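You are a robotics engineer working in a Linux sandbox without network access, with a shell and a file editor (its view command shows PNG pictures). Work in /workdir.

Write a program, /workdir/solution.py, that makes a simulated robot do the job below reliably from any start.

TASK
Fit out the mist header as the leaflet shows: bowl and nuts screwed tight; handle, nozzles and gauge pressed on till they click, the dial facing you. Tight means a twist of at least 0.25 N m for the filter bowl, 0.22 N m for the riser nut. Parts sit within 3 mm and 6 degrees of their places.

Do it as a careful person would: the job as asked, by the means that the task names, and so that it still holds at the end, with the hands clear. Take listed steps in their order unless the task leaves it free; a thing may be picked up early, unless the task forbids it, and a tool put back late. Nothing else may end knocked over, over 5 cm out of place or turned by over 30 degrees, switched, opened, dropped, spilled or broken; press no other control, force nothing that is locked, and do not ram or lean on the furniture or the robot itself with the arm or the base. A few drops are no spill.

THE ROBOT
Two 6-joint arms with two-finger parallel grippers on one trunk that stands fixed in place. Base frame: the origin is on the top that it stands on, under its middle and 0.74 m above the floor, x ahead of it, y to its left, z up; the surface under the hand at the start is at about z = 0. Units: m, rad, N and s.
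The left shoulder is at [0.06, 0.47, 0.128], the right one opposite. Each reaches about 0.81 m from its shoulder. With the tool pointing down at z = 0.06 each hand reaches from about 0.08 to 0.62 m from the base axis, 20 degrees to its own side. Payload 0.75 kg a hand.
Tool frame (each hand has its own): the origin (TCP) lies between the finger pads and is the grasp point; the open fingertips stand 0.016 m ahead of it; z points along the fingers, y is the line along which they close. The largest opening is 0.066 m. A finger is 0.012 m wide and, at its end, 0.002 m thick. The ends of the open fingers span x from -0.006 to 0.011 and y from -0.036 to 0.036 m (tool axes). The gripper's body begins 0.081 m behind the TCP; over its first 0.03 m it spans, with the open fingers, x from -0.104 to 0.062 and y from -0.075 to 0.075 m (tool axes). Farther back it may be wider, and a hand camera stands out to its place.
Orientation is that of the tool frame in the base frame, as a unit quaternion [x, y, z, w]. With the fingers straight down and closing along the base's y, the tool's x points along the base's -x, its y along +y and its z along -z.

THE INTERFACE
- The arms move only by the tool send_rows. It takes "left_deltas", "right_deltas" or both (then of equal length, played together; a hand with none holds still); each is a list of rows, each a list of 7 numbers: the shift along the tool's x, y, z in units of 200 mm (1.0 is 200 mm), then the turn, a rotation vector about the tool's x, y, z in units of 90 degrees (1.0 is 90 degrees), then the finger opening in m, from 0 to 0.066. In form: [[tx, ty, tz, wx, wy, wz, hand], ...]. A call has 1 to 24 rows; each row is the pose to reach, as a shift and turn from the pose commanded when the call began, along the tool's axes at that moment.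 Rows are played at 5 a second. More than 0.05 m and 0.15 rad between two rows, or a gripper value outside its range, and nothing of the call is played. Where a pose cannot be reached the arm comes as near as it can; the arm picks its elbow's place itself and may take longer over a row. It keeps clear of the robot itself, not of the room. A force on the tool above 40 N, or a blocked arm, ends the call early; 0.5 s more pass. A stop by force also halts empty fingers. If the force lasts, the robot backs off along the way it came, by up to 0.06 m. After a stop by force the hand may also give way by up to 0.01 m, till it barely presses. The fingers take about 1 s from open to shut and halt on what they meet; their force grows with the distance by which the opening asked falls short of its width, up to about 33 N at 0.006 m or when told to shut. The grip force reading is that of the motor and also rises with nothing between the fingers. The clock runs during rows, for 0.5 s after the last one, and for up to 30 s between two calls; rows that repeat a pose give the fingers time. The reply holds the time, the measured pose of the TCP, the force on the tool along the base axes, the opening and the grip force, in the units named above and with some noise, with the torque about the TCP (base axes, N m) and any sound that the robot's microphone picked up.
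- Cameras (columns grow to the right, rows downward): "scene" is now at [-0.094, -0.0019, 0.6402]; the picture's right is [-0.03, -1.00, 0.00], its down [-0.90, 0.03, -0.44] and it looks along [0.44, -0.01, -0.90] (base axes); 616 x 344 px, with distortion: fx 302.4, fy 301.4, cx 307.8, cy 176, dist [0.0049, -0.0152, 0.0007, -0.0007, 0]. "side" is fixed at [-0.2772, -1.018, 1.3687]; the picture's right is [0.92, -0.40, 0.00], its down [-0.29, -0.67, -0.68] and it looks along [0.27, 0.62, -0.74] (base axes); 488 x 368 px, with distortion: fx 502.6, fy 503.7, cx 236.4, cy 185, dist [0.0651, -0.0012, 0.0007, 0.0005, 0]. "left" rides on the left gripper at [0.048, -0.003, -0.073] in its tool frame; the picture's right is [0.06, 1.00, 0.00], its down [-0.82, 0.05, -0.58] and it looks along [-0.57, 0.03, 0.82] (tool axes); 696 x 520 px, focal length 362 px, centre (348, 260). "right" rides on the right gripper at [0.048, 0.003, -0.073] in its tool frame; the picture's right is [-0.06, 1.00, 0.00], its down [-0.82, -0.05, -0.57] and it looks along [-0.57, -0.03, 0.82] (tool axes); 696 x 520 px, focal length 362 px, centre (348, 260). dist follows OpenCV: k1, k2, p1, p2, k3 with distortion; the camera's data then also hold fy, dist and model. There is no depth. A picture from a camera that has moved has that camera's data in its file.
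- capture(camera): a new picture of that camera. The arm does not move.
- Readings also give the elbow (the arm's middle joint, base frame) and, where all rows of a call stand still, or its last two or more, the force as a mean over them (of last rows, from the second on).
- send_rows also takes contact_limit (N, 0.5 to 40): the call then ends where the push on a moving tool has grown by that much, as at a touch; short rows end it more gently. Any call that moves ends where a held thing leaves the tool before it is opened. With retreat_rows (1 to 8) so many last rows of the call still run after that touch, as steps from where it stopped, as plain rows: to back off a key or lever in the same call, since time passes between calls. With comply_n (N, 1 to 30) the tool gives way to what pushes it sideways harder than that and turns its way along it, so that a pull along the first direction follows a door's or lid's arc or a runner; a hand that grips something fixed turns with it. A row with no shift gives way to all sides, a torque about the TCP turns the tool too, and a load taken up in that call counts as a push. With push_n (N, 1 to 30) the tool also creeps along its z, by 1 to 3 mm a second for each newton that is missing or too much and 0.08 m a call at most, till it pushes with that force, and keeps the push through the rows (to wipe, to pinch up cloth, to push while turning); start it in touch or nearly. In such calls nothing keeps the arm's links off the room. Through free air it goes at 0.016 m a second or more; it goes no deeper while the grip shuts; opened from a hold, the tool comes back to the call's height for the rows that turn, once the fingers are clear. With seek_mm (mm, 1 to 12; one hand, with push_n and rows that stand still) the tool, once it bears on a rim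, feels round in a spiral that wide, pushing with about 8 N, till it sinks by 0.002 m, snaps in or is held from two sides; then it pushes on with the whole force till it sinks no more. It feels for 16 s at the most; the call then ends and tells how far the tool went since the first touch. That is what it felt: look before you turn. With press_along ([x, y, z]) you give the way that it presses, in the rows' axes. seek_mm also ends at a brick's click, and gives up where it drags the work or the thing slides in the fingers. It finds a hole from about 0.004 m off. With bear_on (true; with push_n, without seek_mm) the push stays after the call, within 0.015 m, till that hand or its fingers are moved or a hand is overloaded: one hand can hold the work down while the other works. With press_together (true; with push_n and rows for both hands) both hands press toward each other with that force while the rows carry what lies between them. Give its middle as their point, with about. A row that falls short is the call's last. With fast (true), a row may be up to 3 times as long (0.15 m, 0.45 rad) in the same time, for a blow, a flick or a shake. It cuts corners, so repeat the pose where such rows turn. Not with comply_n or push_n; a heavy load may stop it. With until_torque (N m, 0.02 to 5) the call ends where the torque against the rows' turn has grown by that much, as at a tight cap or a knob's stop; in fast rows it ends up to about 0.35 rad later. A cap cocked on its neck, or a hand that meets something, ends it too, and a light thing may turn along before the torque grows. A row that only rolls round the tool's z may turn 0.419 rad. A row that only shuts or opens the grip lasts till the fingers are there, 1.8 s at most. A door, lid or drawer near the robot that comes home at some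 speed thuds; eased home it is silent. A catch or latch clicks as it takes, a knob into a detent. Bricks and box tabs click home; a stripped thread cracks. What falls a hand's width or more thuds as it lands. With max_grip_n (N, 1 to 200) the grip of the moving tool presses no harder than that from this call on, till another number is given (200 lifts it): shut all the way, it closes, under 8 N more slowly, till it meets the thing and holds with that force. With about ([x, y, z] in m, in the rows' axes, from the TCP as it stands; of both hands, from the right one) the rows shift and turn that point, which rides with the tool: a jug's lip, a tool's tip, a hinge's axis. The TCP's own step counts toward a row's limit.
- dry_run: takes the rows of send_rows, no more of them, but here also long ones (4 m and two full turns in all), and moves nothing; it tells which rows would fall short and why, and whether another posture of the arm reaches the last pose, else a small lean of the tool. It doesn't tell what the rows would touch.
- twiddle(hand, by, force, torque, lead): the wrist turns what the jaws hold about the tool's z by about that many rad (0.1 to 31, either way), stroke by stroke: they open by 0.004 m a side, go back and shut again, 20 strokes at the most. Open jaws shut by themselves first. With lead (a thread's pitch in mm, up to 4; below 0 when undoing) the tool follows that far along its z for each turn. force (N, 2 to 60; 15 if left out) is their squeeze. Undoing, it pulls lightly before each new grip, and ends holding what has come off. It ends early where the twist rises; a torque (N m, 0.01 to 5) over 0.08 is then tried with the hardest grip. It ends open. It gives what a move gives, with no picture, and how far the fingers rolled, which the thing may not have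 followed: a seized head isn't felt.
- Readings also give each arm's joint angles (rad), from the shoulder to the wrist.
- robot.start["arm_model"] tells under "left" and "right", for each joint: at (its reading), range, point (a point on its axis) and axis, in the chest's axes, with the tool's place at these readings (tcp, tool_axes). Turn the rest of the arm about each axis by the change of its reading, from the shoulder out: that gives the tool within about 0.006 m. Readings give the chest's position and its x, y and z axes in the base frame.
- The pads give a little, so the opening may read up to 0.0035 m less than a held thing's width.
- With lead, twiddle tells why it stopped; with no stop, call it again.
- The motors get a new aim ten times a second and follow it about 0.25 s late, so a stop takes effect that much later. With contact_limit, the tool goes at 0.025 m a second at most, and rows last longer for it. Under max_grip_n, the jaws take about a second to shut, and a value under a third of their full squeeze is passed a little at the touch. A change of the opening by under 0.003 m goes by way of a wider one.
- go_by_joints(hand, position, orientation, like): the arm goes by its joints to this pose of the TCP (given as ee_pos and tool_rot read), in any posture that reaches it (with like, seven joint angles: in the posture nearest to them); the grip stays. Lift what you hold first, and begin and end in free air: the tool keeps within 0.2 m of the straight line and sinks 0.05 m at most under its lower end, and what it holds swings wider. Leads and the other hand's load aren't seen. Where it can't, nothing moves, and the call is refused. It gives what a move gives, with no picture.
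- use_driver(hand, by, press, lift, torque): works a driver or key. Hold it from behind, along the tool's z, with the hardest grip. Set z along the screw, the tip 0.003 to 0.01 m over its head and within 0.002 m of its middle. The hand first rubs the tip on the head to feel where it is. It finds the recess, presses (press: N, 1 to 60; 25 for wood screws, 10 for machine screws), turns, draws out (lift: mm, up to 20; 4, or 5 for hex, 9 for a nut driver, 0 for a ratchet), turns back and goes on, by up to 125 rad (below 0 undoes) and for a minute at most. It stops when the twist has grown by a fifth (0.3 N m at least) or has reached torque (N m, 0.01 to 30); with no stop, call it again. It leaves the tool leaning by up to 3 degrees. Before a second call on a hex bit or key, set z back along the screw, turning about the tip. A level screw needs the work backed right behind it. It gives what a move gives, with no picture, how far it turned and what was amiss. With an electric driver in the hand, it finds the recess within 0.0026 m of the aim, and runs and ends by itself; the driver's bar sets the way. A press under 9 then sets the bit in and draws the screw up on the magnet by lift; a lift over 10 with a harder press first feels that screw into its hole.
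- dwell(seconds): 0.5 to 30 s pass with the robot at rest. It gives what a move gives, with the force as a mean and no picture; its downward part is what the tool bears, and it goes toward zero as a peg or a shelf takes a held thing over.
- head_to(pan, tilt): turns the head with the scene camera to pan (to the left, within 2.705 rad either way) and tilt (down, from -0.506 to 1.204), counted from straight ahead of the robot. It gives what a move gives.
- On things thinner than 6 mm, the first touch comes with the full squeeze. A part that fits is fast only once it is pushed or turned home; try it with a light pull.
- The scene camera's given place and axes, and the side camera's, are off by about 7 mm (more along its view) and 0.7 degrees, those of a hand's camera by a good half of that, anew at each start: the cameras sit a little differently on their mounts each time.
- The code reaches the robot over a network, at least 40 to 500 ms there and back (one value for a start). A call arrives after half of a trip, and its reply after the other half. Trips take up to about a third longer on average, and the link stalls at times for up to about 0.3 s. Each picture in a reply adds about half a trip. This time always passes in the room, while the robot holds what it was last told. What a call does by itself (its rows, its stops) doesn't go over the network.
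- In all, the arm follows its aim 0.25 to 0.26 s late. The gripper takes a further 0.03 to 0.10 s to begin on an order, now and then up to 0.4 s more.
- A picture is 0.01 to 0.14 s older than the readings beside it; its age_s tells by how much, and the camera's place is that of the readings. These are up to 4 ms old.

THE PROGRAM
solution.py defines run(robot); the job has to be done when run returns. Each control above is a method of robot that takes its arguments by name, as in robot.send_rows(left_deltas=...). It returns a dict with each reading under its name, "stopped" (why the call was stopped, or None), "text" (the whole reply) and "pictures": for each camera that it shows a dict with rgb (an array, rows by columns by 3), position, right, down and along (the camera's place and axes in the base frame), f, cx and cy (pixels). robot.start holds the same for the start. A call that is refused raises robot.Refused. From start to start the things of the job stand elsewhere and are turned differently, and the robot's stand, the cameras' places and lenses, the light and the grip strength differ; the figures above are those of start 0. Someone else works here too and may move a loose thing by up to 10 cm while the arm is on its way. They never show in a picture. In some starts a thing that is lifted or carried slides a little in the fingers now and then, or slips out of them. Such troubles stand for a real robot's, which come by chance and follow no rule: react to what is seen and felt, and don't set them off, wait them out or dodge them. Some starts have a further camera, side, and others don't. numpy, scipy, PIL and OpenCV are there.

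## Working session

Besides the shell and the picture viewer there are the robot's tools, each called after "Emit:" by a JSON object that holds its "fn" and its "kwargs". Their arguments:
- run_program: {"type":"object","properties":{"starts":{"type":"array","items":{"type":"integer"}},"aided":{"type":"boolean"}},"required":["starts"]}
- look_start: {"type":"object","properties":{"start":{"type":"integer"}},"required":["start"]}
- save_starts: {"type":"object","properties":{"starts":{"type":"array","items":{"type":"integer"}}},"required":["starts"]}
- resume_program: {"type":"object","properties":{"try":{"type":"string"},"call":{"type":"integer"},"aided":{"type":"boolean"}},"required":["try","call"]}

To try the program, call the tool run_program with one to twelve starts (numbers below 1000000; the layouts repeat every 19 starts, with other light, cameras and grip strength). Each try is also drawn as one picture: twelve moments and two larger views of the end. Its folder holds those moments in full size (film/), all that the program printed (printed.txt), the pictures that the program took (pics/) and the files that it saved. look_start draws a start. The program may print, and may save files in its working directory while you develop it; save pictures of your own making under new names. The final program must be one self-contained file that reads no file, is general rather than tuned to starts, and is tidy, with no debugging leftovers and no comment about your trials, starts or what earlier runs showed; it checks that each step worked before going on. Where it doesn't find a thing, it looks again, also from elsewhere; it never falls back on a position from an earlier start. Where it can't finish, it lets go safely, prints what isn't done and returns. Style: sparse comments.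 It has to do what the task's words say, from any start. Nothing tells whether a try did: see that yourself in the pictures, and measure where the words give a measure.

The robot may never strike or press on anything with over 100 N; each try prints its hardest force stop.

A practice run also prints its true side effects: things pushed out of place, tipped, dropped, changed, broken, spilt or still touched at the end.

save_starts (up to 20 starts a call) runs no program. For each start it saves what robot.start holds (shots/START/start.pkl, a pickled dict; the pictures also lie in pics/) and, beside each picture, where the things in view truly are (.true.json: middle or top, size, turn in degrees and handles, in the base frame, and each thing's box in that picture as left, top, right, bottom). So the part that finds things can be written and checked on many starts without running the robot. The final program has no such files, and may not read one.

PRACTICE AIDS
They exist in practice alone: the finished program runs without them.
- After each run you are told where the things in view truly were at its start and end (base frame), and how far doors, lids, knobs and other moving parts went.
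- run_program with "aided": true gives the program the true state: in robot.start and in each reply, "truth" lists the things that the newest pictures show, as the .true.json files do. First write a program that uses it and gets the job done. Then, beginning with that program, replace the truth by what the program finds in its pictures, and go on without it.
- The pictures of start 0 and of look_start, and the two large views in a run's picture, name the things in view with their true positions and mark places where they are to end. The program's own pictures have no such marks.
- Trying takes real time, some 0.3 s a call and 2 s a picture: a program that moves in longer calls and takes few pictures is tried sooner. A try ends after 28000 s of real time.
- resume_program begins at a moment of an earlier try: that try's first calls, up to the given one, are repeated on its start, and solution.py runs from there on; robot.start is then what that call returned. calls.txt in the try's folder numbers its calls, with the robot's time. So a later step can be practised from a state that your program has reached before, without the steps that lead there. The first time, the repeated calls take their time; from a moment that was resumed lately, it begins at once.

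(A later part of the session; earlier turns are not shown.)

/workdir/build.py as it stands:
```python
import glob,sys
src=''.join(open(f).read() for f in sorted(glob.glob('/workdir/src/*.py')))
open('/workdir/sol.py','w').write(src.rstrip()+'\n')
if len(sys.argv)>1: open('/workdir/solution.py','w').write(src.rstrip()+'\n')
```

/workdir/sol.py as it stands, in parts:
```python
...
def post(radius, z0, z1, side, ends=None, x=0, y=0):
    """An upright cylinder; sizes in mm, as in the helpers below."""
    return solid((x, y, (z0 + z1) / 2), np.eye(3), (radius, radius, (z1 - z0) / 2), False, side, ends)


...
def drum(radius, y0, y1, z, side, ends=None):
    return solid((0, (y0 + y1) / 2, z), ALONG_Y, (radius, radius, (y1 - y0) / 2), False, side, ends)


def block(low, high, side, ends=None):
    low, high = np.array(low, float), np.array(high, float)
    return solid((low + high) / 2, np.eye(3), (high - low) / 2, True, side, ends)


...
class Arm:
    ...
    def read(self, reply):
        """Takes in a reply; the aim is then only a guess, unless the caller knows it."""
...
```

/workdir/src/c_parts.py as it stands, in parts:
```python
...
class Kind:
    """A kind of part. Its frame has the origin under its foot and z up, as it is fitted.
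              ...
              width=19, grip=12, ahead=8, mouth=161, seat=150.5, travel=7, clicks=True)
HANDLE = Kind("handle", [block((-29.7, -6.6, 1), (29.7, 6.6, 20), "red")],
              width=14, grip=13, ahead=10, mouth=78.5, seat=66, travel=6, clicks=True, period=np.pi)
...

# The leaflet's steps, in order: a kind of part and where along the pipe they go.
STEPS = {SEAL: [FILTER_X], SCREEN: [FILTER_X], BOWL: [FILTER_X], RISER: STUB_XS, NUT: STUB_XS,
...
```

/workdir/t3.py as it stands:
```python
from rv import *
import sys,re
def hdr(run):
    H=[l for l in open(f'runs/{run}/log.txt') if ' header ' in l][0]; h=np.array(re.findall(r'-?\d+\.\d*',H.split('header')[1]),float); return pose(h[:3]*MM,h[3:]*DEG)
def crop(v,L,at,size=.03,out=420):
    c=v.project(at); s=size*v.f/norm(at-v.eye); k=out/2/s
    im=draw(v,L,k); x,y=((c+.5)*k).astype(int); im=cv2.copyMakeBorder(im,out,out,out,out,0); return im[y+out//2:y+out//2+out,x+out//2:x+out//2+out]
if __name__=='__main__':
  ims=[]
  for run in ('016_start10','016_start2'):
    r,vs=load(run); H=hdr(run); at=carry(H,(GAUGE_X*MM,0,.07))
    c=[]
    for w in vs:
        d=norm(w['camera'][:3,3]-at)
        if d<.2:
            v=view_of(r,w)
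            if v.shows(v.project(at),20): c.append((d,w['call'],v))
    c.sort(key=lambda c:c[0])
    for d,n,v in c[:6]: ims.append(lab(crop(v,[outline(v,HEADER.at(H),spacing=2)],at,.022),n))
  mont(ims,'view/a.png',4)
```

```bash
cd /workdir && cat src/l_job.py; cat dev.py
```

```text
# ---------------------------------------------------------------- the job

THREAD = 6 * np.pi


class Job:
    def __init__(self, robot):
        self.robot, self.arms = robot, [Arm(robot, hand) for hand in ("left", "right")]
        self.bench = self.planner = self.busy = self.unchecked = None
        self.todo = {kind: list(xs) for kind, xs in STEPS.items()}

    # ---- getting about

    def travel(self, arm, goal):
        if self.busy not in (None, arm):
            self.park(self.busy)
        self.busy = arm
        if not arm.sure:
            arm.regain_aim()
        arm.play(route(arm, goal, self.bench.cloud() if self.bench else np.zeros((0, 3))))
        arm.set_aim(arm.aim)

    def park(self, arm):
        self.travel(arm, pose((0.2, 0.52 * arm.side, 0.3), DOWN))
        self.busy = None

    def rise(self, arm, height):
        """Lifts the tool straight, as far as it reaches."""
        path = arm.straight(arm.tool, moved(arm.tool, height * Z), 8 * MM)
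        path = [joints for joints in path if joints is not None]
        if path:
            arm.play(path)

    # ---- looking

    def scene_view(self, pan, tilt=1.05):
        self.robot.head_to(pan=pan, tilt=tilt)
        view = View(self.robot.capture(camera="scene")["pictures"]["scene"], unsure=8)
        view.free = uncovered(view, joined(arm.shape for arm in self.arms)) > 0
        return view

    def find_header(self):
        for pan, tilt in ((0, 1.05), (0.25, 0.95), (-0.25, 1.15)):
            view = self.scene_view(pan, tilt)
            header = spot_header(view)
            leaflet = None if header is None else spot_leaflet(view, header)
            if leaflet is not None:
                self.bench = Bench(header, leaflet)
                self.planner = Planner(self.bench, self.arms)
                return self.bench.search(view)
        raise Trouble("the header and its leaflet weren't found")

    def hover(self, arm, at, yaw):
        self.travel(arm, pulled_in(arm.chain, upright(at, yaw) @ pose(turn=DOWN), 0.57))

    def calibrate(self, arm):
        """Learns how the arm misreads, from views of the header in several postures."""
        mounted, found = arm.find_mount(self.robot.start["pictures"][arm.hand]), 0
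        if not mounted and not arm.find_mount(self.robot.capture(camera=arm.hand)["pictures"][arm.hand]):
            raise Trouble(f"the {arm.hand} fingers weren't found in their camera")
        for x, yaw, z in ((60, 0, 0.2), (150, -50, 0.17), (150, 35, 0.16), (100, -20, 0.22), (200, 0, 0.2)):
            self.hover(arm, carry(self.bench.header, (-x * arm.side * MM, -0.02, z)), yaw * arm.side * DEG)
            view, seen = self.find_self(arm)
            if seen:
                found += 1
                self.bench.update(view)
            if found == 3:
                return
        raise Trouble(f"the {arm.hand} hand's camera didn't find the header")

    def survey(self, kinds):
        """Looks from more and more places till no part of these kinds is missing."""
        def views():
            if self.busy:
                self.park(self.busy)
            for pan in (0, 0.5, -0.5):
                yield self.scene_view(pan)
            for x, y in ((0.42, 0.18), (0.12, 0.15), (0.42, 0.42), (0.25, 0.05)):
                for arm in self.arms:
                    self.hover(arm, (x, y * arm.side, 0.25), np.pi * (x < 0.2) * 0.6 * -arm.side)
                    yield arm.look()

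        looks = views()
        while any(self.bench.missing(kind) > 0 for kind in kinds) and (view := next(looks, None)):
            self.bench.update(view)

    def find_load(self, arm, view):
        if not arm.find_load(view, self.bench.fixtures + self.bench.shapes()):
            raise Trouble(f"the {arm.load.kind.name} isn't in the fingers as it should be")

    def find_self(self, arm):
        view = arm.look()
        return view, arm.find_self(view, self.bench.header, self.bench.shapes())

    # ---- handling a part

    def take(self, move):
        arm, thing, bench = move.arm, move.thing, self.bench
        kind, thing.frame, arm.opening = thing.kind, move.frame, thing.kind.opening
        tool = thing.frame @ move.hold
        self.travel(arm, pulled_in(arm.chain, moved(tool, Z * max(0.13 - tool[2, 3], 0.06)), 0.59))
        bench.update(arm.look(), thing)
        if thing not in bench.loose or norm(gap(move.frame, thing.frame)[:3]) > 25 * MM:
            raise Trouble(f"the {kind.name} isn't where it was")
        for _ in range(3):
            before = thing.frame
            self.travel(arm, moved(before @ move.hold, kind.clearing * Z))
            if not bench.check(arm.look(), thing, rise=1.0):
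                if thing in bench.loose:
                    bench.loose.remove(thing)
                raise Trouble(f"the {kind.name} isn't where it was")
            if norm(gap(before, thing.frame)[:2]) < 3 * MM:
                break
        tool = thing.frame @ move.hold
        if room(gripper(kind.opening), tool, bench.cloud(thing)).min() < -2 * MM:
            raise Trouble(f"there is no room to take the {kind.name} this way")
        arm.settle(moved(tool, Z * (kind.clearing - 4 * MM)), 1.5 * MM)
        arm.line(tool)
        if arm.settle(tool, 1 * MM) > 3 * MM:
            raise Trouble(f"the fingers didn't get round the {kind.name}")
        self.grip(arm, kind)
        held = inverse(arm.tool) @ thing.frame
        arm.load, arm.held = thing, moved(held, -carry(held, kind.grip * Z) * Y)
        bench.loose.remove(thing)
        self.rise(arm, 30 * MM)
        self.find_load(arm, arm.look())

    @staticmethod
    def grip(arm, kind):
        arm.fingers(0.0)
        if not -4 * MM < arm.gap - kind.width < 2.5 * MM:
            raise Trouble(f"the fingers didn't get hold of the {kind.name}")

    @staticmethod
    def height(arm, goal):
        return (arm.tool @ arm.held)[2, 3] - goal[2, 3]

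    @staticmethod
    def carrying(arm, goal, up, aside=(0, 0)):
        """The tool's pose that has the load's foot so far above goal."""
        return moved(goal, (*aside, up)) @ inverse(arm.held)

    def let_go(self, arm, frame, among):
        thing = arm.load
        arm.relax()
        thing.frame, thing.unsure, arm.load = frame, 3.0, None
        among.append(thing)
        arm.fingers(thing.kind.opening)

    def set_down(self, arm, spot):
        """Stands the load on the bench."""
        thing = arm.load
        self.travel(arm, self.carrying(arm, spot, 15 * MM))
        self.find_load(arm, arm.look())
        arm.line(self.carrying(arm, spot, 5 * MM))
        for depth in (3, 6, 9):
            arm.line(self.carrying(arm, spot, -depth * MM), 2 * MM)
            if self.height(arm, spot) > (2.5 - depth) * MM:
                break
        self.let_go(arm, spot, self.bench.loose)
        self.rise(arm, thing.kind.clearing)
        if not self.bench.check(arm.look(), thing):
            raise Trouble(f"the {thing.kind.name} didn't stay where it was set down")

    def line_up(self, arm, x):
        """Brings the load just over its place, as the hand's camera sees both; gives its seat."""
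        kind, planned, steady = arm.load.kind, None, 0
        for _ in range(7):
            if planned is None or norm(gap(planned, arm.held) / (1, 1, 1, 15, 15, 15)) > 5 * MM:
                (cost, seat), planned, steady = self.planner.fitting(kind, x, arm, inverse(arm.held)), arm.held, 0
                if cost > HOPELESS:
                    raise Trouble(f"the {kind.name} can't be put on as it is held")
                self.travel(arm, self.carrying(arm, seat, kind.entry + 12 * MM))
            else:
                arm.line(self.carrying(arm, seat, kind.entry + 5 * MM))
            before, (view, found) = arm.tool @ arm.held, self.find_self(arm)
            self.find_load(arm, view)
            steady += found
            if found and steady > 1 and norm(gap(before, arm.tool @ arm.held)[:3]) < 1.5 * MM:
                return seat
        raise Trouble("the hand's place over the header isn't clear")

    def lower(self, arm, seat, tries):
        """Slides the load down as far as it goes freely; where it catches, tries a little aside."""
        kind, free = arm.load.kind, arm.load.kind.travel + 2 * MM
        for n in tries:
            aside = 0.8 * MM * np.sqrt(n) * np.array([np.cos(2.4 * n), np.sin(2.4 * n)])
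            above = self.carrying(arm, seat, min(self.height(arm, seat) + 4 * MM, kind.entry + 3 * MM), aside)
            if n != tries[0]:
                arm.line(above)
            arm.settle(above, 0.7 * MM)
            lag, patience = 0.0, (4 if kind is GAUGE else 6) * MM
            while (now := self.height(arm, seat)) > free and lag < patience:
                aim = max(now - 9 * MM, min(kind.travel - 3 * MM, now - patience - 1 * MM))
                arm.line(self.carrying(arm, seat, aim, aside), 4 * MM)
                lag = self.height(arm, seat) - aim
            if now <= free:
                return True
        return False

    def press(self, arm, seat):
        """Presses the load on, harder and harder, till it clicks and is home."""
        aim = self.height(arm, seat)
        for _ in range(14):
            aim -= 3 * MM
            arm.play([arm.solve(self.carrying(arm, seat, aim))])
            if arm.force[2] > (16 if arm.clicked else 30) or self.height(arm, seat) < -5 * MM:
                break
        return arm.clicked

    def put_on(self, arm, x):
        """Brings the load to the place x, and leaves it home or resting on its thread."""
        thing, kind, arm.clicked = arm.load, arm.load.kind, False
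        for tries in np.arange(16).reshape(4, 4):
            seat = self.line_up(arm, x)
            if self.lower(arm, seat, tries) and (not kind.clicks or self.press(arm, seat)):
                break
            arm.line(self.carrying(arm, seat, kind.entry + 8 * MM))
        else:
            raise Trouble(f"the {kind.name} didn't go on")
        self.let_go(arm, moved(seat, Z * kind.travel * bool(kind.tight)), self.bench.fitted)
        self.unchecked = (thing, x)
        self.rise(arm, kind.entry + 12 * MM if kind is NUT else kind.clearing)

    def tighten(self, thing, seat):
        """Turns a part on its thread, stroke by stroke, till it is tight in two grips running."""
        kind, running, tight = thing.kind, [], 0
        arm, tilt, low, high, entrance = self.planner.stroke(kind, seat)

        def tool(yaw, up=0.0):
            return moved(seat, Z * (kind.travel * max(1 - thing.turned / THREAD, 0) + up)) @ grasp(kind, yaw, tilt)

        def swing(start, end, step=0.13, up=0.0, **options):
            yaws = np.linspace(start, end, int(abs(end - start) / step) + 2)[1:]
            return arm.play([arm.solve(tool(yaw, up)) for yaw in yaws], **options)

        yaw, above = entrance, kind.entry + 4 * MM if kind is NUT else kind.clearing
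        arm.opening = kind.width + 10 * MM
        self.travel(arm, tool(yaw, above))
        self.find_self(arm)
        arm.settle(tool(yaw, above - 4 * MM), 1.5 * MM)
        arm.line(tool(yaw))
        while tight < 2 and thing.turned < 1.6 * THREAD:
            near = tight or thing.turned > THREAD - 0.3
            start = min(high, max(yaw + 0.7 * tight, low + 1.2)) if near else high
            swing(yaw, start)
            self.grip(arm, kind)
            yaw, offset, stopped, twist = start, gap(tool(start), arm.tool)[:2], False, 0.0
            while yaw > low + 0.02 and twist < kind.tight + 0.09 and not stopped:
                left = THREAD - 0.25 - thing.turned
                step = min(0.025 if tight or twist > 0.05 else 0.08 if near else np.clip(left, 0.08, 1), yaw - low)
                stopped = not swing(yaw, yaw - step, 0.1, -2 * MM, **({"until_torque": 0.2} if step > 0.1 else {}))
                went = step - wrap(yaw_of(arm.tool @ inverse(tool(yaw - step))))
                yaw, thing.turned = yaw - (went if stopped else step), thing.turned + went
                twist = -arm.torque @ arm.tool[:3, 2] - np.median(running or [0.1])
                if twist < 0.08 and not stopped and not tight:
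                    running.append(-arm.torque @ arm.tool[:3, 2])
                stopped |= norm(gap(tool(yaw), arm.tool)[:2] - offset) > 4 * MM
            if twist >= kind.tight + 0.09:
                tight = tight + 1 if start - yaw < 0.3 else 1
            elif start - yaw >= 0.3:
                tight = 0
            arm.relax()
            arm.fingers(kind.width + 10 * MM)
            if not arm.sure:
                arm.regain_aim()
        swing(yaw, entrance)
        self.rise(arm, above + 8 * MM)
        if tight < 2:
            raise Trouble(f"the {kind.name} didn't come tight")
        thing.frame = seat

    def confirm(self, arm, thing):
        """Makes sure that a part just put on is where it should be; else it counts as loose or lost."""
        kind = thing.kind
        for again in (False, True):
            if again:
                self.hover(arm, thing.frame[:3, 3] + (0, 0.02 * arm.side, kind.height + 0.05), 0.5 * arm.side)
            view = self.find_self(arm)[0]
            found = self.bench.match(view, thing, 2, rise=3, lean=2)
            miss = gap(*(frame @ pose(Z * kind.height / 2) for frame in (thing.frame, found.frame)))
            if found.good(0.4) and norm(miss[:3]) < 4 * MM and norm(miss[3:]) < 6 * DEG:
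                return
        self.bench.fitted.remove(thing)
        self.unchecked = None
        raise Trouble(f"the {kind.name} isn't on the header as it should be")

    # ---- the steps

    def fetch(self, move):
        self.take(move)
        if move.x is None:
            self.set_down(move.arm, move.spot)
        else:
            self.put_on(move.arm, move.x)

    def fit_next(self, kind):
        if not self.unchecked:
            self.survey([kind])
            if not any(thing.kind is kind for thing in self.bench.loose):
                raise Trouble(f"no {kind.name} was found")
            self.fetch(self.planner.next_move(kind, self.todo[kind]))
        if self.unchecked:
            thing, x = self.unchecked
            if kind.tight and thing.frame[2, 3] > kind.seat + 1 * MM:
                if not thing.turned:
                    self.confirm(self.busy, thing)
                self.tighten(thing, self.bench.seat(kind, x))
            self.confirm(self.busy, thing)
            self.todo[kind].remove(x)
            self.unchecked = None

    def make_room(self):
        """Moves a part that would be hard to get at later; tells if there was one."""
        for thing in self.bench.loose:
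            if self.planner.hemmed_in(thing):
                self.fetch(self.planner.relay(thing, STEPS[thing.kind]))
                return True
        return False

    def prepare(self):
        for arm in self.arms:
            self.park(arm)
        self.find_header()
        for arm in self.arms:
            self.calibrate(arm)
        self.survey(STEPS)
        for _ in range(4):
            try:
                if not self.make_room():
                    break
            except Trouble:
                self.recover()

    def assemble(self):
        for kind, xs in self.todo.items():
            troubles = 0
            while xs:
                try:
                    self.fit_next(kind)
                except Trouble:
                    troubles += 1
                    if troubles > 5 + len(STEPS[kind]):
                        raise
                    self.recover()
        self.park(self.busy)

    def recover(self):
        """Frees the working hand after trouble, and takes it up out of the way."""
        for _ in range(3):
            arm = self.busy
            if arm is None:
                return
            try:
                self.planner.shunned.append((arm, arm.tool))
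                arm.regain_aim()
                if arm.load:
                    self.rise(arm, 30 * MM)
                    thing = arm.load
                    self.set_down(arm, self.planner.free_spot(thing, arm, inverse(arm.held), STEPS[thing.kind]))
                else:
                    arm.fingers(min(max(arm.opening, arm.gap + 12 * MM), OPEN))
                    self.rise(arm, 80 * MM)
                return
            except Trouble:
                continue


def run(robot):
    job = Job(robot)
    try:
        job.prepare()
        job.assemble()
    except Trouble as trouble:
        print("Stopped:", trouble)
"""dev wrapper: logs what the job does"""
import sys,traceback,time,pickle,os
import sol
from sol import *
from rec import Recorder
TN={'seal':'filter seal','screen':'filter screen','bowl':'filter bowl','riser':'riser','nut':'riser nut','nozzle':'mist nozzle','handle':'valve handle','gauge':'pressure gauge'}
def show(f): return np.r_[f[:3,3]/MM,rotvec(f)/DEG]
def d6(a,b): g=gap(a,b); return np.r_[g[:3]/MM,g[3:]/DEG]
def hook(cls,name,after=None,before=None):
    f=cls.__dict__[name]; static=isinstance(f,staticmethod); f=f.__func__ if static else f
    def g(*a,**k):
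        c=before(*a,**k) if before else None
        r=f(*a,**k)
        if after: after(r,c,*a,**k)
        return r
    setattr(cls,name,staticmethod(g) if static else g)
def install(R):
    L=R.log; fits=[]; R.views=[]
    f0=sol.fit
    def fit(*a,**k): r=f0(*a,**k); fits.append(r); del fits[:-4]; return r
    sol.fit=fit
    q=lambda f:'%.2f/%d'%(f.share,f.count)
    def tr(kind,near):
        c=[t for t in R.truth or [] if t['name']==TN[kind.name]]
        if not c: return ''
        t=min(c,key=lambda t:norm(np.array(t['centre'][:2])-near[:2,3])); return 'TRUE %s z%.0f tilt%s yaw%s'%(np.array(t['centre'][:2])*1e3,t['foot_top_z'][0]*1e3,t['tilt'],t['yaw'])
    hook(Arm,'find_self',lambda r,c,a,*x:L('self',r,q(fits[-1]),d6(c,a.tool)),lambda a,*x:a.tool)
    hook(Arm,'find_mount',lambda r,c,a,*x:L('mount',r,q(fits[-1]),show(inverse(camera_mount(a.hand))@a.mount)))
    hook(Arm,'find_load',lambda r,c,a,*x:L('load',r,q(fits[-2]),q(fits[-1]),d6(c,a.held),'gap %.1f'%(a.gap/MM),tr(a.load.kind,a.tool@a.held),'is',(a.tool@a.held)[:3,3]/MM),lambda a,*x:a.held)
    def look(v,c,a):
        if R.views: R.views[-1]['camera']=R.views[-1].pop('view').camera
        R.views.append(dict(call=len(R.calls),hand=a.hand,tool=a.tool,mount=a.mount,gap=a.gap,view=v,load=a.load and a.load.kind.name,held=a.held))
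    hook(Arm,'look',look)
    def chk(r,c,b,v,t,rise=.3):
        if rise>.5 or t not in b.loose or (not r and v.shows(v.project(t.frame[:3,3]),20)): L('check',t.kind.name,r,'kept' if t in b.loose else 'GONE',q(fits[-1]),d6(c,t.frame),t.frame[:3,3]/MM)
    hook(Bench,'check',chk,lambda b,v,t,rise=0:t.frame)
    def srch(r,c,b,*a):
        new=[t for t in b.loose if t not in c]
        if new: L('found',*['%s(%.0f,%.0f)'%(t.kind.name,*t.frame[:2,3]/MM) for t in new],'missing',[k.name for k in STEPS if b.missing(k)>0])
    hook(Bench,'search',srch,lambda b,*a:list(b.loose))
    hook(Job,'fetch',None,lambda j,m:L('=== MOVE',m.thing.kind.name,m.arm.hand,'x',m.x,'from',m.frame[:3,3]/MM,'to',m.spot is not None and m.spot[:3,3]/MM,'tilt %.0f'%(np.arcsin(-m.hold[2,0])/DEG),'yaw %.0f'%(yaw_of(m.frame@m.hold)/DEG)))
    hook(Planner,'stroke',lambda r,c,*a:L('stroke',r[0].hand,'%.0f'%(r[1]/DEG),np.array(r[2:])))
    def line(r,c,a,goal,step=.006):
        if step<.005: L('  down',d6(goal,a.tool)[:3],'foot %.1f'%((a.tool@a.held)[2,3]/MM),a.force)
    hook(Arm,'line',line)
    def play(r,c,a,path,**o):
        n=sys._getframe(2).f_code.co_name
        if n=='press': L('  press foot %.1f'%((a.tool@a.held)[2,3]/MM),a.force)
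        if n=='swing' and a.opening==0:
            l=sys._getframe(3).f_locals; tq=-a.torque@a.tool[:3,2]
            if tq>.18 or not r or norm(gap(a.true_pose(path[-1]),a.tool)[:2])>3*MM: L('  turn %.2f tq %.2f z %.2f'%(l['thing'].turned,tq,a.torque[2]),'tight',l['tight'],d6(a.true_pose(path[-1]),a.tool)[:3],a.force,'base %.2f'%np.median(l['running'] or [.1]))
    hook(Arm,'play',play)
    hook(Job,'tighten',lambda r,c,j,t,s:L('screwed %.2f'%t.turned))
    def mt(r,c,b,v,t,*a,**k):
        if sys._getframe(2).f_code.co_name=='confirm': L('confirm',t.kind.name,q(r),d6(*(f@pose(Z*t.kind.height/2) for f in(t.frame,r.frame))),tr(t.kind,t.frame))
    hook(Bench,'match',mt)
    hook(Arm,'settle',lambda r,c,a,g,w:len(R.calls)>c[0] and L('  settle',c[1],'>',d6(g,a.tool)[:3],len(R.calls)-c[0],'elbow %.2f'%a.joints[2]),lambda a,g,w:(len(R.calls),d6(g,a.tool)[:3]))
    def ck(j,*a):
        if 'ckpt' not in os.listdir('.'): os.mkdir('ckpt')
        with open('ckpt/%d.pkl'%len(R.calls),'wb') as f: P(f).dump(j)
    hook(Job,'fit_next',None,ck)
    hook(Job,'find_header',lambda r,c,j:L('header',show(j.bench.header)))
    t0=Trouble.__init__
    def tinit(s,*a): t0(s,*a); L('!!! TROUBLE',*a); print('trouble at call',len(R.calls),*[str(x)[:90] for x in a])
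    Trouble.__init__=tinit
class P(pickle.Pickler):
    def persistent_id(s,o): return o.name if isinstance(o,Kind) else 'ROBOT' if isinstance(o,Recorder) else None
def restore(f,R):
    class U(pickle.Unpickler):
        def persistent_load(s,i): return R if i=='ROBOT' else {k.name:k for k in STEPS}[i]
    return U(open(f,'rb')).load()
def run(robot):
    R=Recorder(robot); install(R); mode=open('/workdir/mode').read().split()
    if mode and mode[0]=='only':
        asm=Job.assemble
        def part(j):
            for k,xs in j.todo.items():
                if k.name not in mode[1:]:
                    ghosts=[Thing(k,j.bench.seat(k,x)) for x in xs]; xs.clear()
                    if k.name not in('handle','gauge'): j.bench.fixed=np.vstack([j.bench.fixed]+[g.cloud for g in ghosts])
            asm(j)
        Job.assemble=part; Job.make_room=lambda j:False
    if mode and mode[0]=='resume':
        def prep(j):
            j.__dict__.update(restore('/workdir/runs/%s/ckpt/%s.pkl'%tuple(mode[1:3]),R).__dict__); L=R.log('header',show(j.bench.header))
        Job.__init__=lambda j,r:None; Job.prepare=prep
    try: sol.run(R)
    except Exception: R.log(traceback.format_exc()); print(traceback.format_exc()[-400:])
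    import resource; R.log('cpu',time.process_time(),'mem',resource.getrusage(0).ru_maxrss//1000,'wall',{k:round(v) for k,v in R.wall.items()})
    if R.views: R.views[-1]['camera']=R.views[-1].pop('view').camera
    pickle.dump(R.views,open('views.pkl','wb')); R.save()
```

```bash
cd /workdir; cat t7.py; cat plan1.py; cat t4.py; ls runs | tail -30
```

```text
from data import *
import sys
s=int(sys.argv[1]); K=globals()[sys.argv[2]]
st=pickle.load(open(f'shots/{s}/start.pkl','rb')); arms=[Arm(Fk(st),h) for h in('left','right')]; H=Hs[s]
v=View(st['pictures']['scene']); H2=spot_header(v); B=Bench(H,H@inverse(H2)@spot_leaflet(v,H2)); P=Planner(B,arms); B.loose=[Thing(k,f) for k,f in things(s)]
v.camera=H@inverse(H2)@v.camera; B.note_stands(v); print('header',H[:2,3],'leaflet',(H@inverse(H2)@spot_leaflet(v,H2))[:2,3])
for k,xs in STEPS.items():
    if k is K: break
    B.loose=[t for t in B.loose if t.kind is not k]; B.fitted+=[Thing(k,B.seat(k,x)) for x in xs]
def detail(arm,frames,hold,rise,cloud):
    c,f=P.best_twin(arm,K,frames,hold,rise,cloud)
    if f is None: return 'unreach'
    r=np.min([room(gripper(K.opening),moved(f@hold,u*Z),cloud) for u in (0,rise/2,rise)],0)
    return '%.1f(box%d %.0f)'%(c,r.argmin(),r.min()/MM)
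for t in [t for t in B.loose if t.kind is K]:
    print('take',t.frame[:2,3],'local',carry(inverse(H),t.frame[:3,3])[:2],'yaw %.0f'%(yaw_of(t.frame)/DEG))
    for arm in arms:
        for yaw in K.yaws: print('  ',arm.hand,*['%.0f:'%(tl/DEG)+detail(arm,twins(t.frame,K.period),grasp(K,yaw,tl),K.clearing,B.cloud(t)) for tl in sorted(TILTS)])
for x in STEPS[K]:
    seat=B.seat(K,x); print('fit',x)
    for arm in arms:
        for yaw in K.yaws: print('  ',arm.hand,*['%.0f:'%(tl/DEG)+detail(arm,twins(seat,K.period),grasp(K,yaw,tl),max(K.entry+12*MM,K.clearing),beside(B.cloud(),K,seat)) for tl in sorted(TILTS)])
from data import *
import time,sys
for s in map(int,sys.argv[1:]):
    t0=time.time(); st=pickle.load(open(f'shots/{s}/start.pkl','rb')); arms=[Arm(Fk(st),h) for h in('left','right')]; H=Hs[s]
    v=View(st['pictures']['scene']); H2=spot_header(v); B=Bench(H,H@inverse(H2)@spot_leaflet(v,H2)); P=Planner(B,arms); B.loose=[Thing(k,f) for k,f in things(s)]
    v.camera=H@inverse(H2)@v.camera; B.note_stands(v); o=f'{s}: '
    def tag(m): return f'{m.thing.kind.name[:3]}:{m.arm.hand[0]}{np.arcsin(-m.hold[2,0])/DEG:.0f}'
    for t in list(B.loose):
        if P.hemmed_in(t): m=P.relay(t,STEPS[t.kind]); t.frame=m.spot; o+='EARLY '+tag(m)+'>R(%.0f,%.0f) '%tuple(m.spot[:2,3]/MM)
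    for k,xs in STEPS.items():
        xs=list(xs); n=0
        while xs:
            try: m=P.next_move(k,xs)
            except Trouble as e: o+=f'[{e}] '; break
            o+=tag(m); c=P.taking(m.thing,m.arm,m.hold)[0]
            if c>2.5: o+='!%.0f'%c
            if m.x is None:
                m.thing.frame=m.spot; o+='>R(%.0f,%.0f) '%tuple(m.spot[:2,3]/MM); n+=1
                if n>3: break
                continue
            B.loose.remove(m.thing); m.thing.frame=B.seat(k,m.x)
            if k.tight: arm,l,a,b,_=P.stroke(k,m.thing.frame); o+='(%s%.0f,%.1f)'%(arm.hand[0],l/DEG,b-a)
            B.fitted.append(m.thing); xs.remove(m.x); o+=' '
    print(o,round(time.time()-t0),flush=True)
from t3 import *
def true_frame(t,H,Ht):
    return H@inverse(Ht)@upright((*t['centre'][:2],t['foot_top_z'][0]),t['yaw']*DEG)
if __name__=='__main__':
  kind=globals()[sys.argv[1]]; ims=[]
  for run in sys.argv[3:]:
    r,vs=load(run); H=hdr(run); Ht=Hs[int(run.split('start')[1])%19]; c=[]
    for w in vs:
        rep=r['calls'][w['call']-1][2]
        for t in rep.get('truth') or []:
            if NAMES.get(t['name']) is kind:
                f=true_frame(t,H,Ht); d=norm(w['camera'][:3,3]-f[:3,3])
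                if d<.19:
                    v=view_of(r,w)
                    if v.shows(v.project(carry(f,Z*kind.height/2)),20): c.append((d,w['call'],v,f))
    c.sort(key=lambda c:c[0]); n=int(sys.argv[2])
    for d,n,v,f in c[::max(len(c)//n,1)][:n]: ims.append(lab(crop(v,[outline(v,kind.shape.at(f),spacing=2)],carry(f,Z*kind.height/2),max(kind.radius,kind.height/2)*1.5),n))
  mont(ims,'view/a.png',4)
010_start2
010_start6
011_start2
011_start6
012_start17
012_start2
012_start4
012_start6
013_start17
013_start2
013_start21
013_start25
013_start6
014_start2
015_start2
016_start10
016_start2
016_start6
017_start13
017_start2
017_start3
017_start6
018_start40
018_start43
018_start44
018_start47
018_start50
018_start52
018_start53
018_start57
```

View /workdir/start0/pics/000_scene.png

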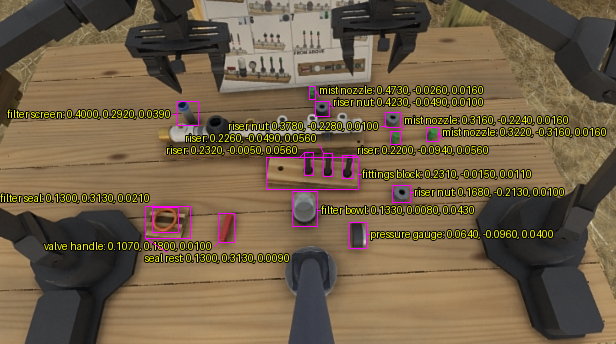

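```bash
cd /workdir && python3 - <<'E'
p='src/c_parts.py'; s=open(p).read()
a=s.index('HANDLE = Kind("handle"'); b=s.index('# The leaflet\'s steps')
s=s[:a]+'''HANDLE = Kind("handle", [block((-28.8, -6.6, 0), (28.8, 6.6, 20), "red"), block((-27.9, -5.75, 0), (27.9, 5.75, 20.9), "red")],
              width=14, grip=13, ahead=10, mouth=78.5, seat=66, travel=6, clicks=True, period=np.pi)
GAUGE = Kind("gauge", [drum(24.7, -8, 9.8, 56.2, "black"), drum(22.7, 9.8, 11.8, 56.2, "black"),
                       drum(25.4, -13.6, -8, 56.2, "steel", "wood"), drum(22.8, -13.7, -13.6, 56.2, "white"),
                       drum(1.75, -13.9, -13.6, 57.7, "black"), post(4.8, 0.9, 17.9, "brass"),
                       post(8.3, 17.9, 24, "brass"), post(5, 24, 54, "brass")],
             width=50, grip=56, ahead=11, mouth=75.5, seat=60, travel=7, clicks=True, period=2 * np.pi,
             yaws=(90, -90), play=10)

'''+s[b:]
open(p,'w').write(s)
E
cat cal2.py | head -70; python3 build.py; for l in 1 13; do python3 t7.py $l GAUGE; done
```

```text
from t4 import *
from bundle import bundle
import glob,os
def collect(kind,runs,dmax=.2,n=90):
    c=[]
    for run in runs:
        r,vs=load(run); H=hdr(run); Ht=Hs[int(run.split('start')[1])%19]
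        for w in vs:
            rep=r['calls'][w['call']-1][2]; tr=rep.get('truth') or []
            for t in tr:
                if NAMES.get(t['name']) is kind and t['tilt']<=(1 if kind is not NOZZLE else 0) and (kind is not GAUGE or t['foot_top_z'][1]-t['foot_top_z'][0]>.07):
                    f=true_frame(t,H,Ht); 
                    if kind is GAUGE and t['foot_top_z'][0]<.07 and t['foot_top_z'][0]>.055: pass
                    d=norm(w['camera'][:3,3]-f[:3,3])
                    if d<dmax:
                        v=view_of(r,w)
                        ar=HEADER.at(H)+joined(NAMES[u['name']].shape.at(true_frame(u,H,Ht)) for u in tr if u['name'] in NAMES and u is not t)
                        if v.shows(v.project(carry(f,Z*kind.height/2)),20) and len(outline(v,kind.shape.at(f),ar,3))>40: c.append((d,run+':%d'%w['call'],v,f,ar,t))
    c.sort(key=lambda c:c[0]); return c[:n]
GOFF=0
M={
'NUT':(lambda p:joined([post(p['r0'],p['z0'],p['z1'],'grey'),post(p['r1'],p['z1'],p['z2'],'grey'),post(p['r2'],p['z2'],p['z3'],'grey'),disc(p['rh'],p['z3'],'hole')]),dict(r0=17,z0=.5,z1=14,r1=17.3,z2=18,r2=16.3,z3=19.8,rh=6.5),['z1','z2']),
'NOZZLE':(lambda p:joined([post(p['r0'],p['z0'],p['z1'],'green'),post(1.6,p['z1'],p['z2'],'green'),post(p['r2'],p['z2'],p['z3'],'green')]),dict(r0=9.3,z0=.5,z1=18.1,z2=29.2,r2=8.37,z3=32),[]),
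'HANDLE':(lambda p:joined([block((-p['x']+a,-p['y']+b,p['z0']+c),(p['x']-a,p['y']-b,p['z1']-c),'red') for a,b,c in (1-np.eye(3))*p['c']]),dict(x=30,y=7,z0=0,z1=20,c=1.5),[]),
'SCREEN':(lambda p:joined([post(p['r0'],p['z0'],p['z1'],'blue'),post(p['r1'],p['z1'],p['z2'],'mesh'),post(p['r0'],p['z2'],p['z3'],'blue'),disc(p['rh'],p['z3'],'hole')]),dict(r0=12.6,z0=0,z1=7.9,r1=11.43,z2=68.5,z3=76.65,rh=9.3),[]),
'BOWL':(lambda p:joined([post(p['r0'],p['z0'],p['z1'],'black'),post(p['r1'],p['z1'],p['z2'],'glass'),post(p['r2'],p['z2'],p['z3'],'glass')]),dict(r0=26.5,z0=0,z1=23.6,r1=24.56,z2=74.5,r2=21.6,z3=83.1),[]),
'SEAL':(lambda p:joined([post(p['r0'],p['z0'],p['z1'],'orange'),disc(p['rh'],p['z1'],'wood')]),dict(r0=27.07,z0=1.2,z1=3.7,rh=21),[]),
'RISER':(lambda p:joined([post(p['r0'],p['z0'],p['z1'],'black'),post(p['r1'],p['z1'],p['z2'],'black'),post(p['r2'],p['z2'],p['z3'],'black'),post(p['r3'],p['z3'],p['z4'],'black'),post(p['r4'],p['z4'],p['z5'],'black')]),dict(r0=5.5,z0=0,z1=14,r1=11.1,z2=16.9,r2=5.92,z3=84.1,r3=4.38,z4=91.5,r4=3.2,z5=94.6),[]),
'GAUGE':(lambda p:joined([drum(p['r0'],p['y1'],p['y2'],p['zc'],'black'),drum(p['r3'],p['y2'],p['y3'],p['zc'],'black'),drum(p['r1'],p['y0'],p['y1'],p['zc'],'steel','wood'),drum(p['rf'],p['y0']-.1,p['y0'],p['zf'],'white'),drum(p['rhub'],p['y0']-.3,p['y0'],p['zh'],'black'),
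    block((-p['nw'],p['y0']-.2,3),(p['nw'],p['y0'],19),'red').at(pose((0,0,p['zn']*MM),Y*p['na']*DEG)),post(p['rs'],p['z0'],p['z1'],'brass'),post(p['rh'],p['z1'],24,'brass'),post(5,24,54,'brass')]),dict(r0=24.6,y1=-7.5,y2=9.5,r3=22.5,y3=11.5,zc=55.3,r1=25.1,y0=-13.2,rf=22.7,zf=55.3,rhub=2,zh=55.8,nw=.5,zn=55.8,na=-135,rs=5.1,z0=0,z1=15.8,rh=8.2),[]),
}
if __name__=='__main__':
    runs=sys.argv[2:]
    for name in sys.argv[1].split(','):
        kind=globals()[name]; c=collect(kind,runs,.22 if kind.height>.05 else .18); model,P,fixed=M[name]; print(name,len(c),'true height',np.diff(c[0][5]['foot_top_z']),c[0][5].get('size'))
        W=[doubt(np.eye(4),(1.2,1.2,.8),(.6,.6,.6))*5 for x in c]
        P,fr=bundle(model,P,fixed,[x[2] for x in c],[x[3] for x in c],[x[4] for x in c],spacing=3,posew=W)
        d=np.array([gap(x[3],f) for x,f in zip(c,fr)]); print('  shift mean',d[:,:3].mean(0)/MM,'sd',d[:,:3].std(0)/MM)
        mont([lab(crop(x[2],[outline(x[2],model(P).at(f),x[4],spacing=2)],carry(f,Z*kind.height/2),max(kind.radius,kind.height/2)*1.5),x[1][4:]) for x,f in list(zip(c,fr))[::max(len(c)//12,1)][:12]],f'view/{name}.png',4)
header [0.34 0.1 ] leaflet [0.48 0.17]
take [ 0.51 -0.09] local [0.19 0.17] yaw -135
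   left -28:unreach -21:unreach -14:unreach -7:unreach 0:unreach 7:unreach 14:unreach 21:unreach 28:unreach
   left -28:unreach -21:unreach -14:unreach -7:unreach 0:unreach 7:unreach 14:unreach 21:unreach 28:unreach
   right -28:unreach -21:unreach -14:unreach -7:unreach 0:unreach 7:unreach 14:unreach 21:unreach 28:unreach
   right -28:unreach -21:unreach -14:unreach -7:unreach 0:unreach 7:unreach 14:unreach 21:unreach 28:unreach
fit -25
   left -28:1.2(box7 4) -21:1.3(box6 4) -14:1.3(box6 4) -7:1.3(box6 4) 0:1.3(box6 4) 7:1.3(box6 4) 14:1.3(box6 4) 21:1.3(box6 4) 28:1.2(box7 4)
   left -28:1.2(box8 4) -21:1.4(box5 4) -14:1.4(box5 4) -7:1.4(box5 4) 0:1.4(box5 4) 7:1.4(box5 4) 14:1.4(box5 4) 21:1.4(box5 4) 28:1.3(box8 4)
   right -28:unreach -21:unreach -14:unreach -7:unreach 0:unreach 7:unreach 14:unreach 21:unreach 28:unreach
   right -28:unreach -21:unreach -14:unreach -7:unreach 0:unreach 7:unreach 14:unreach 21:unreach 28:unreach
header [0.39 0.15] leaflet [0.53 0.02]
take [0.33 0.27] local [-0.12 -0.06] yaw 133
   left -28:25.6(box13 -0) -21:32.7(box5 -3) -14:120.2(box5 -9) -7:160.3(box5 -16) 0:160.3(box5 -16) 7:160.3(box5 -16) 14:160.3(box5 -16) 21:160.3(box5 -16) 28:160.3(box5 -16)
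   left -28:160.2(box6 -16) -21:160.2(box6 -16) -14:160.2(box6 -16) -7:160.2(box6 -16) 0:160.2(box6 -16) 7:160.2(box6 -15) 14:71.5(box6 -7) 21:31.2(box6 -2) 28:4.6(box14 0)
   right -28:unreach -21:unreach -14:unreach -7:unreach 0:unreach 7:unreach 14:unreach 21:unreach 28:unreach
   right -28:unreach -21:unreach -14:unreach -7:unreach 0:unreach 7:unreach 14:unreach 21:unreach 28:unreach
fit -25
   left -28:1.2(box7 4) -21:1.3(box6 4) -14:1.3(box6 4) -7:1.3(box6 4) 0:1.3(box6 4) 7:1.3(box6 4) 14:1.3(box6 4) 21:1.3(box6 4) 28:1.2(box7 4)
   left -28:1.3(box8 4) -21:1.4(box5 4) -14:1.4(box5 4) -7:1.4(box5 4) 0:1.4(box5 4) 7:1.4(box5 4) 14:1.4(box5 4) 21:1.4(box5 4) 28:1.3(box8 4)
   right -28:unreach -21:unreach -14:unreach -7:unreach 0:unreach 7:unreach 14:unreach 21:unreach 28:unreach
   right -28:unreach -21:unreach -14:unreach -7:unreach 0:unreach 7:unreach 14:unreach 21:unreach 28:unreach
```

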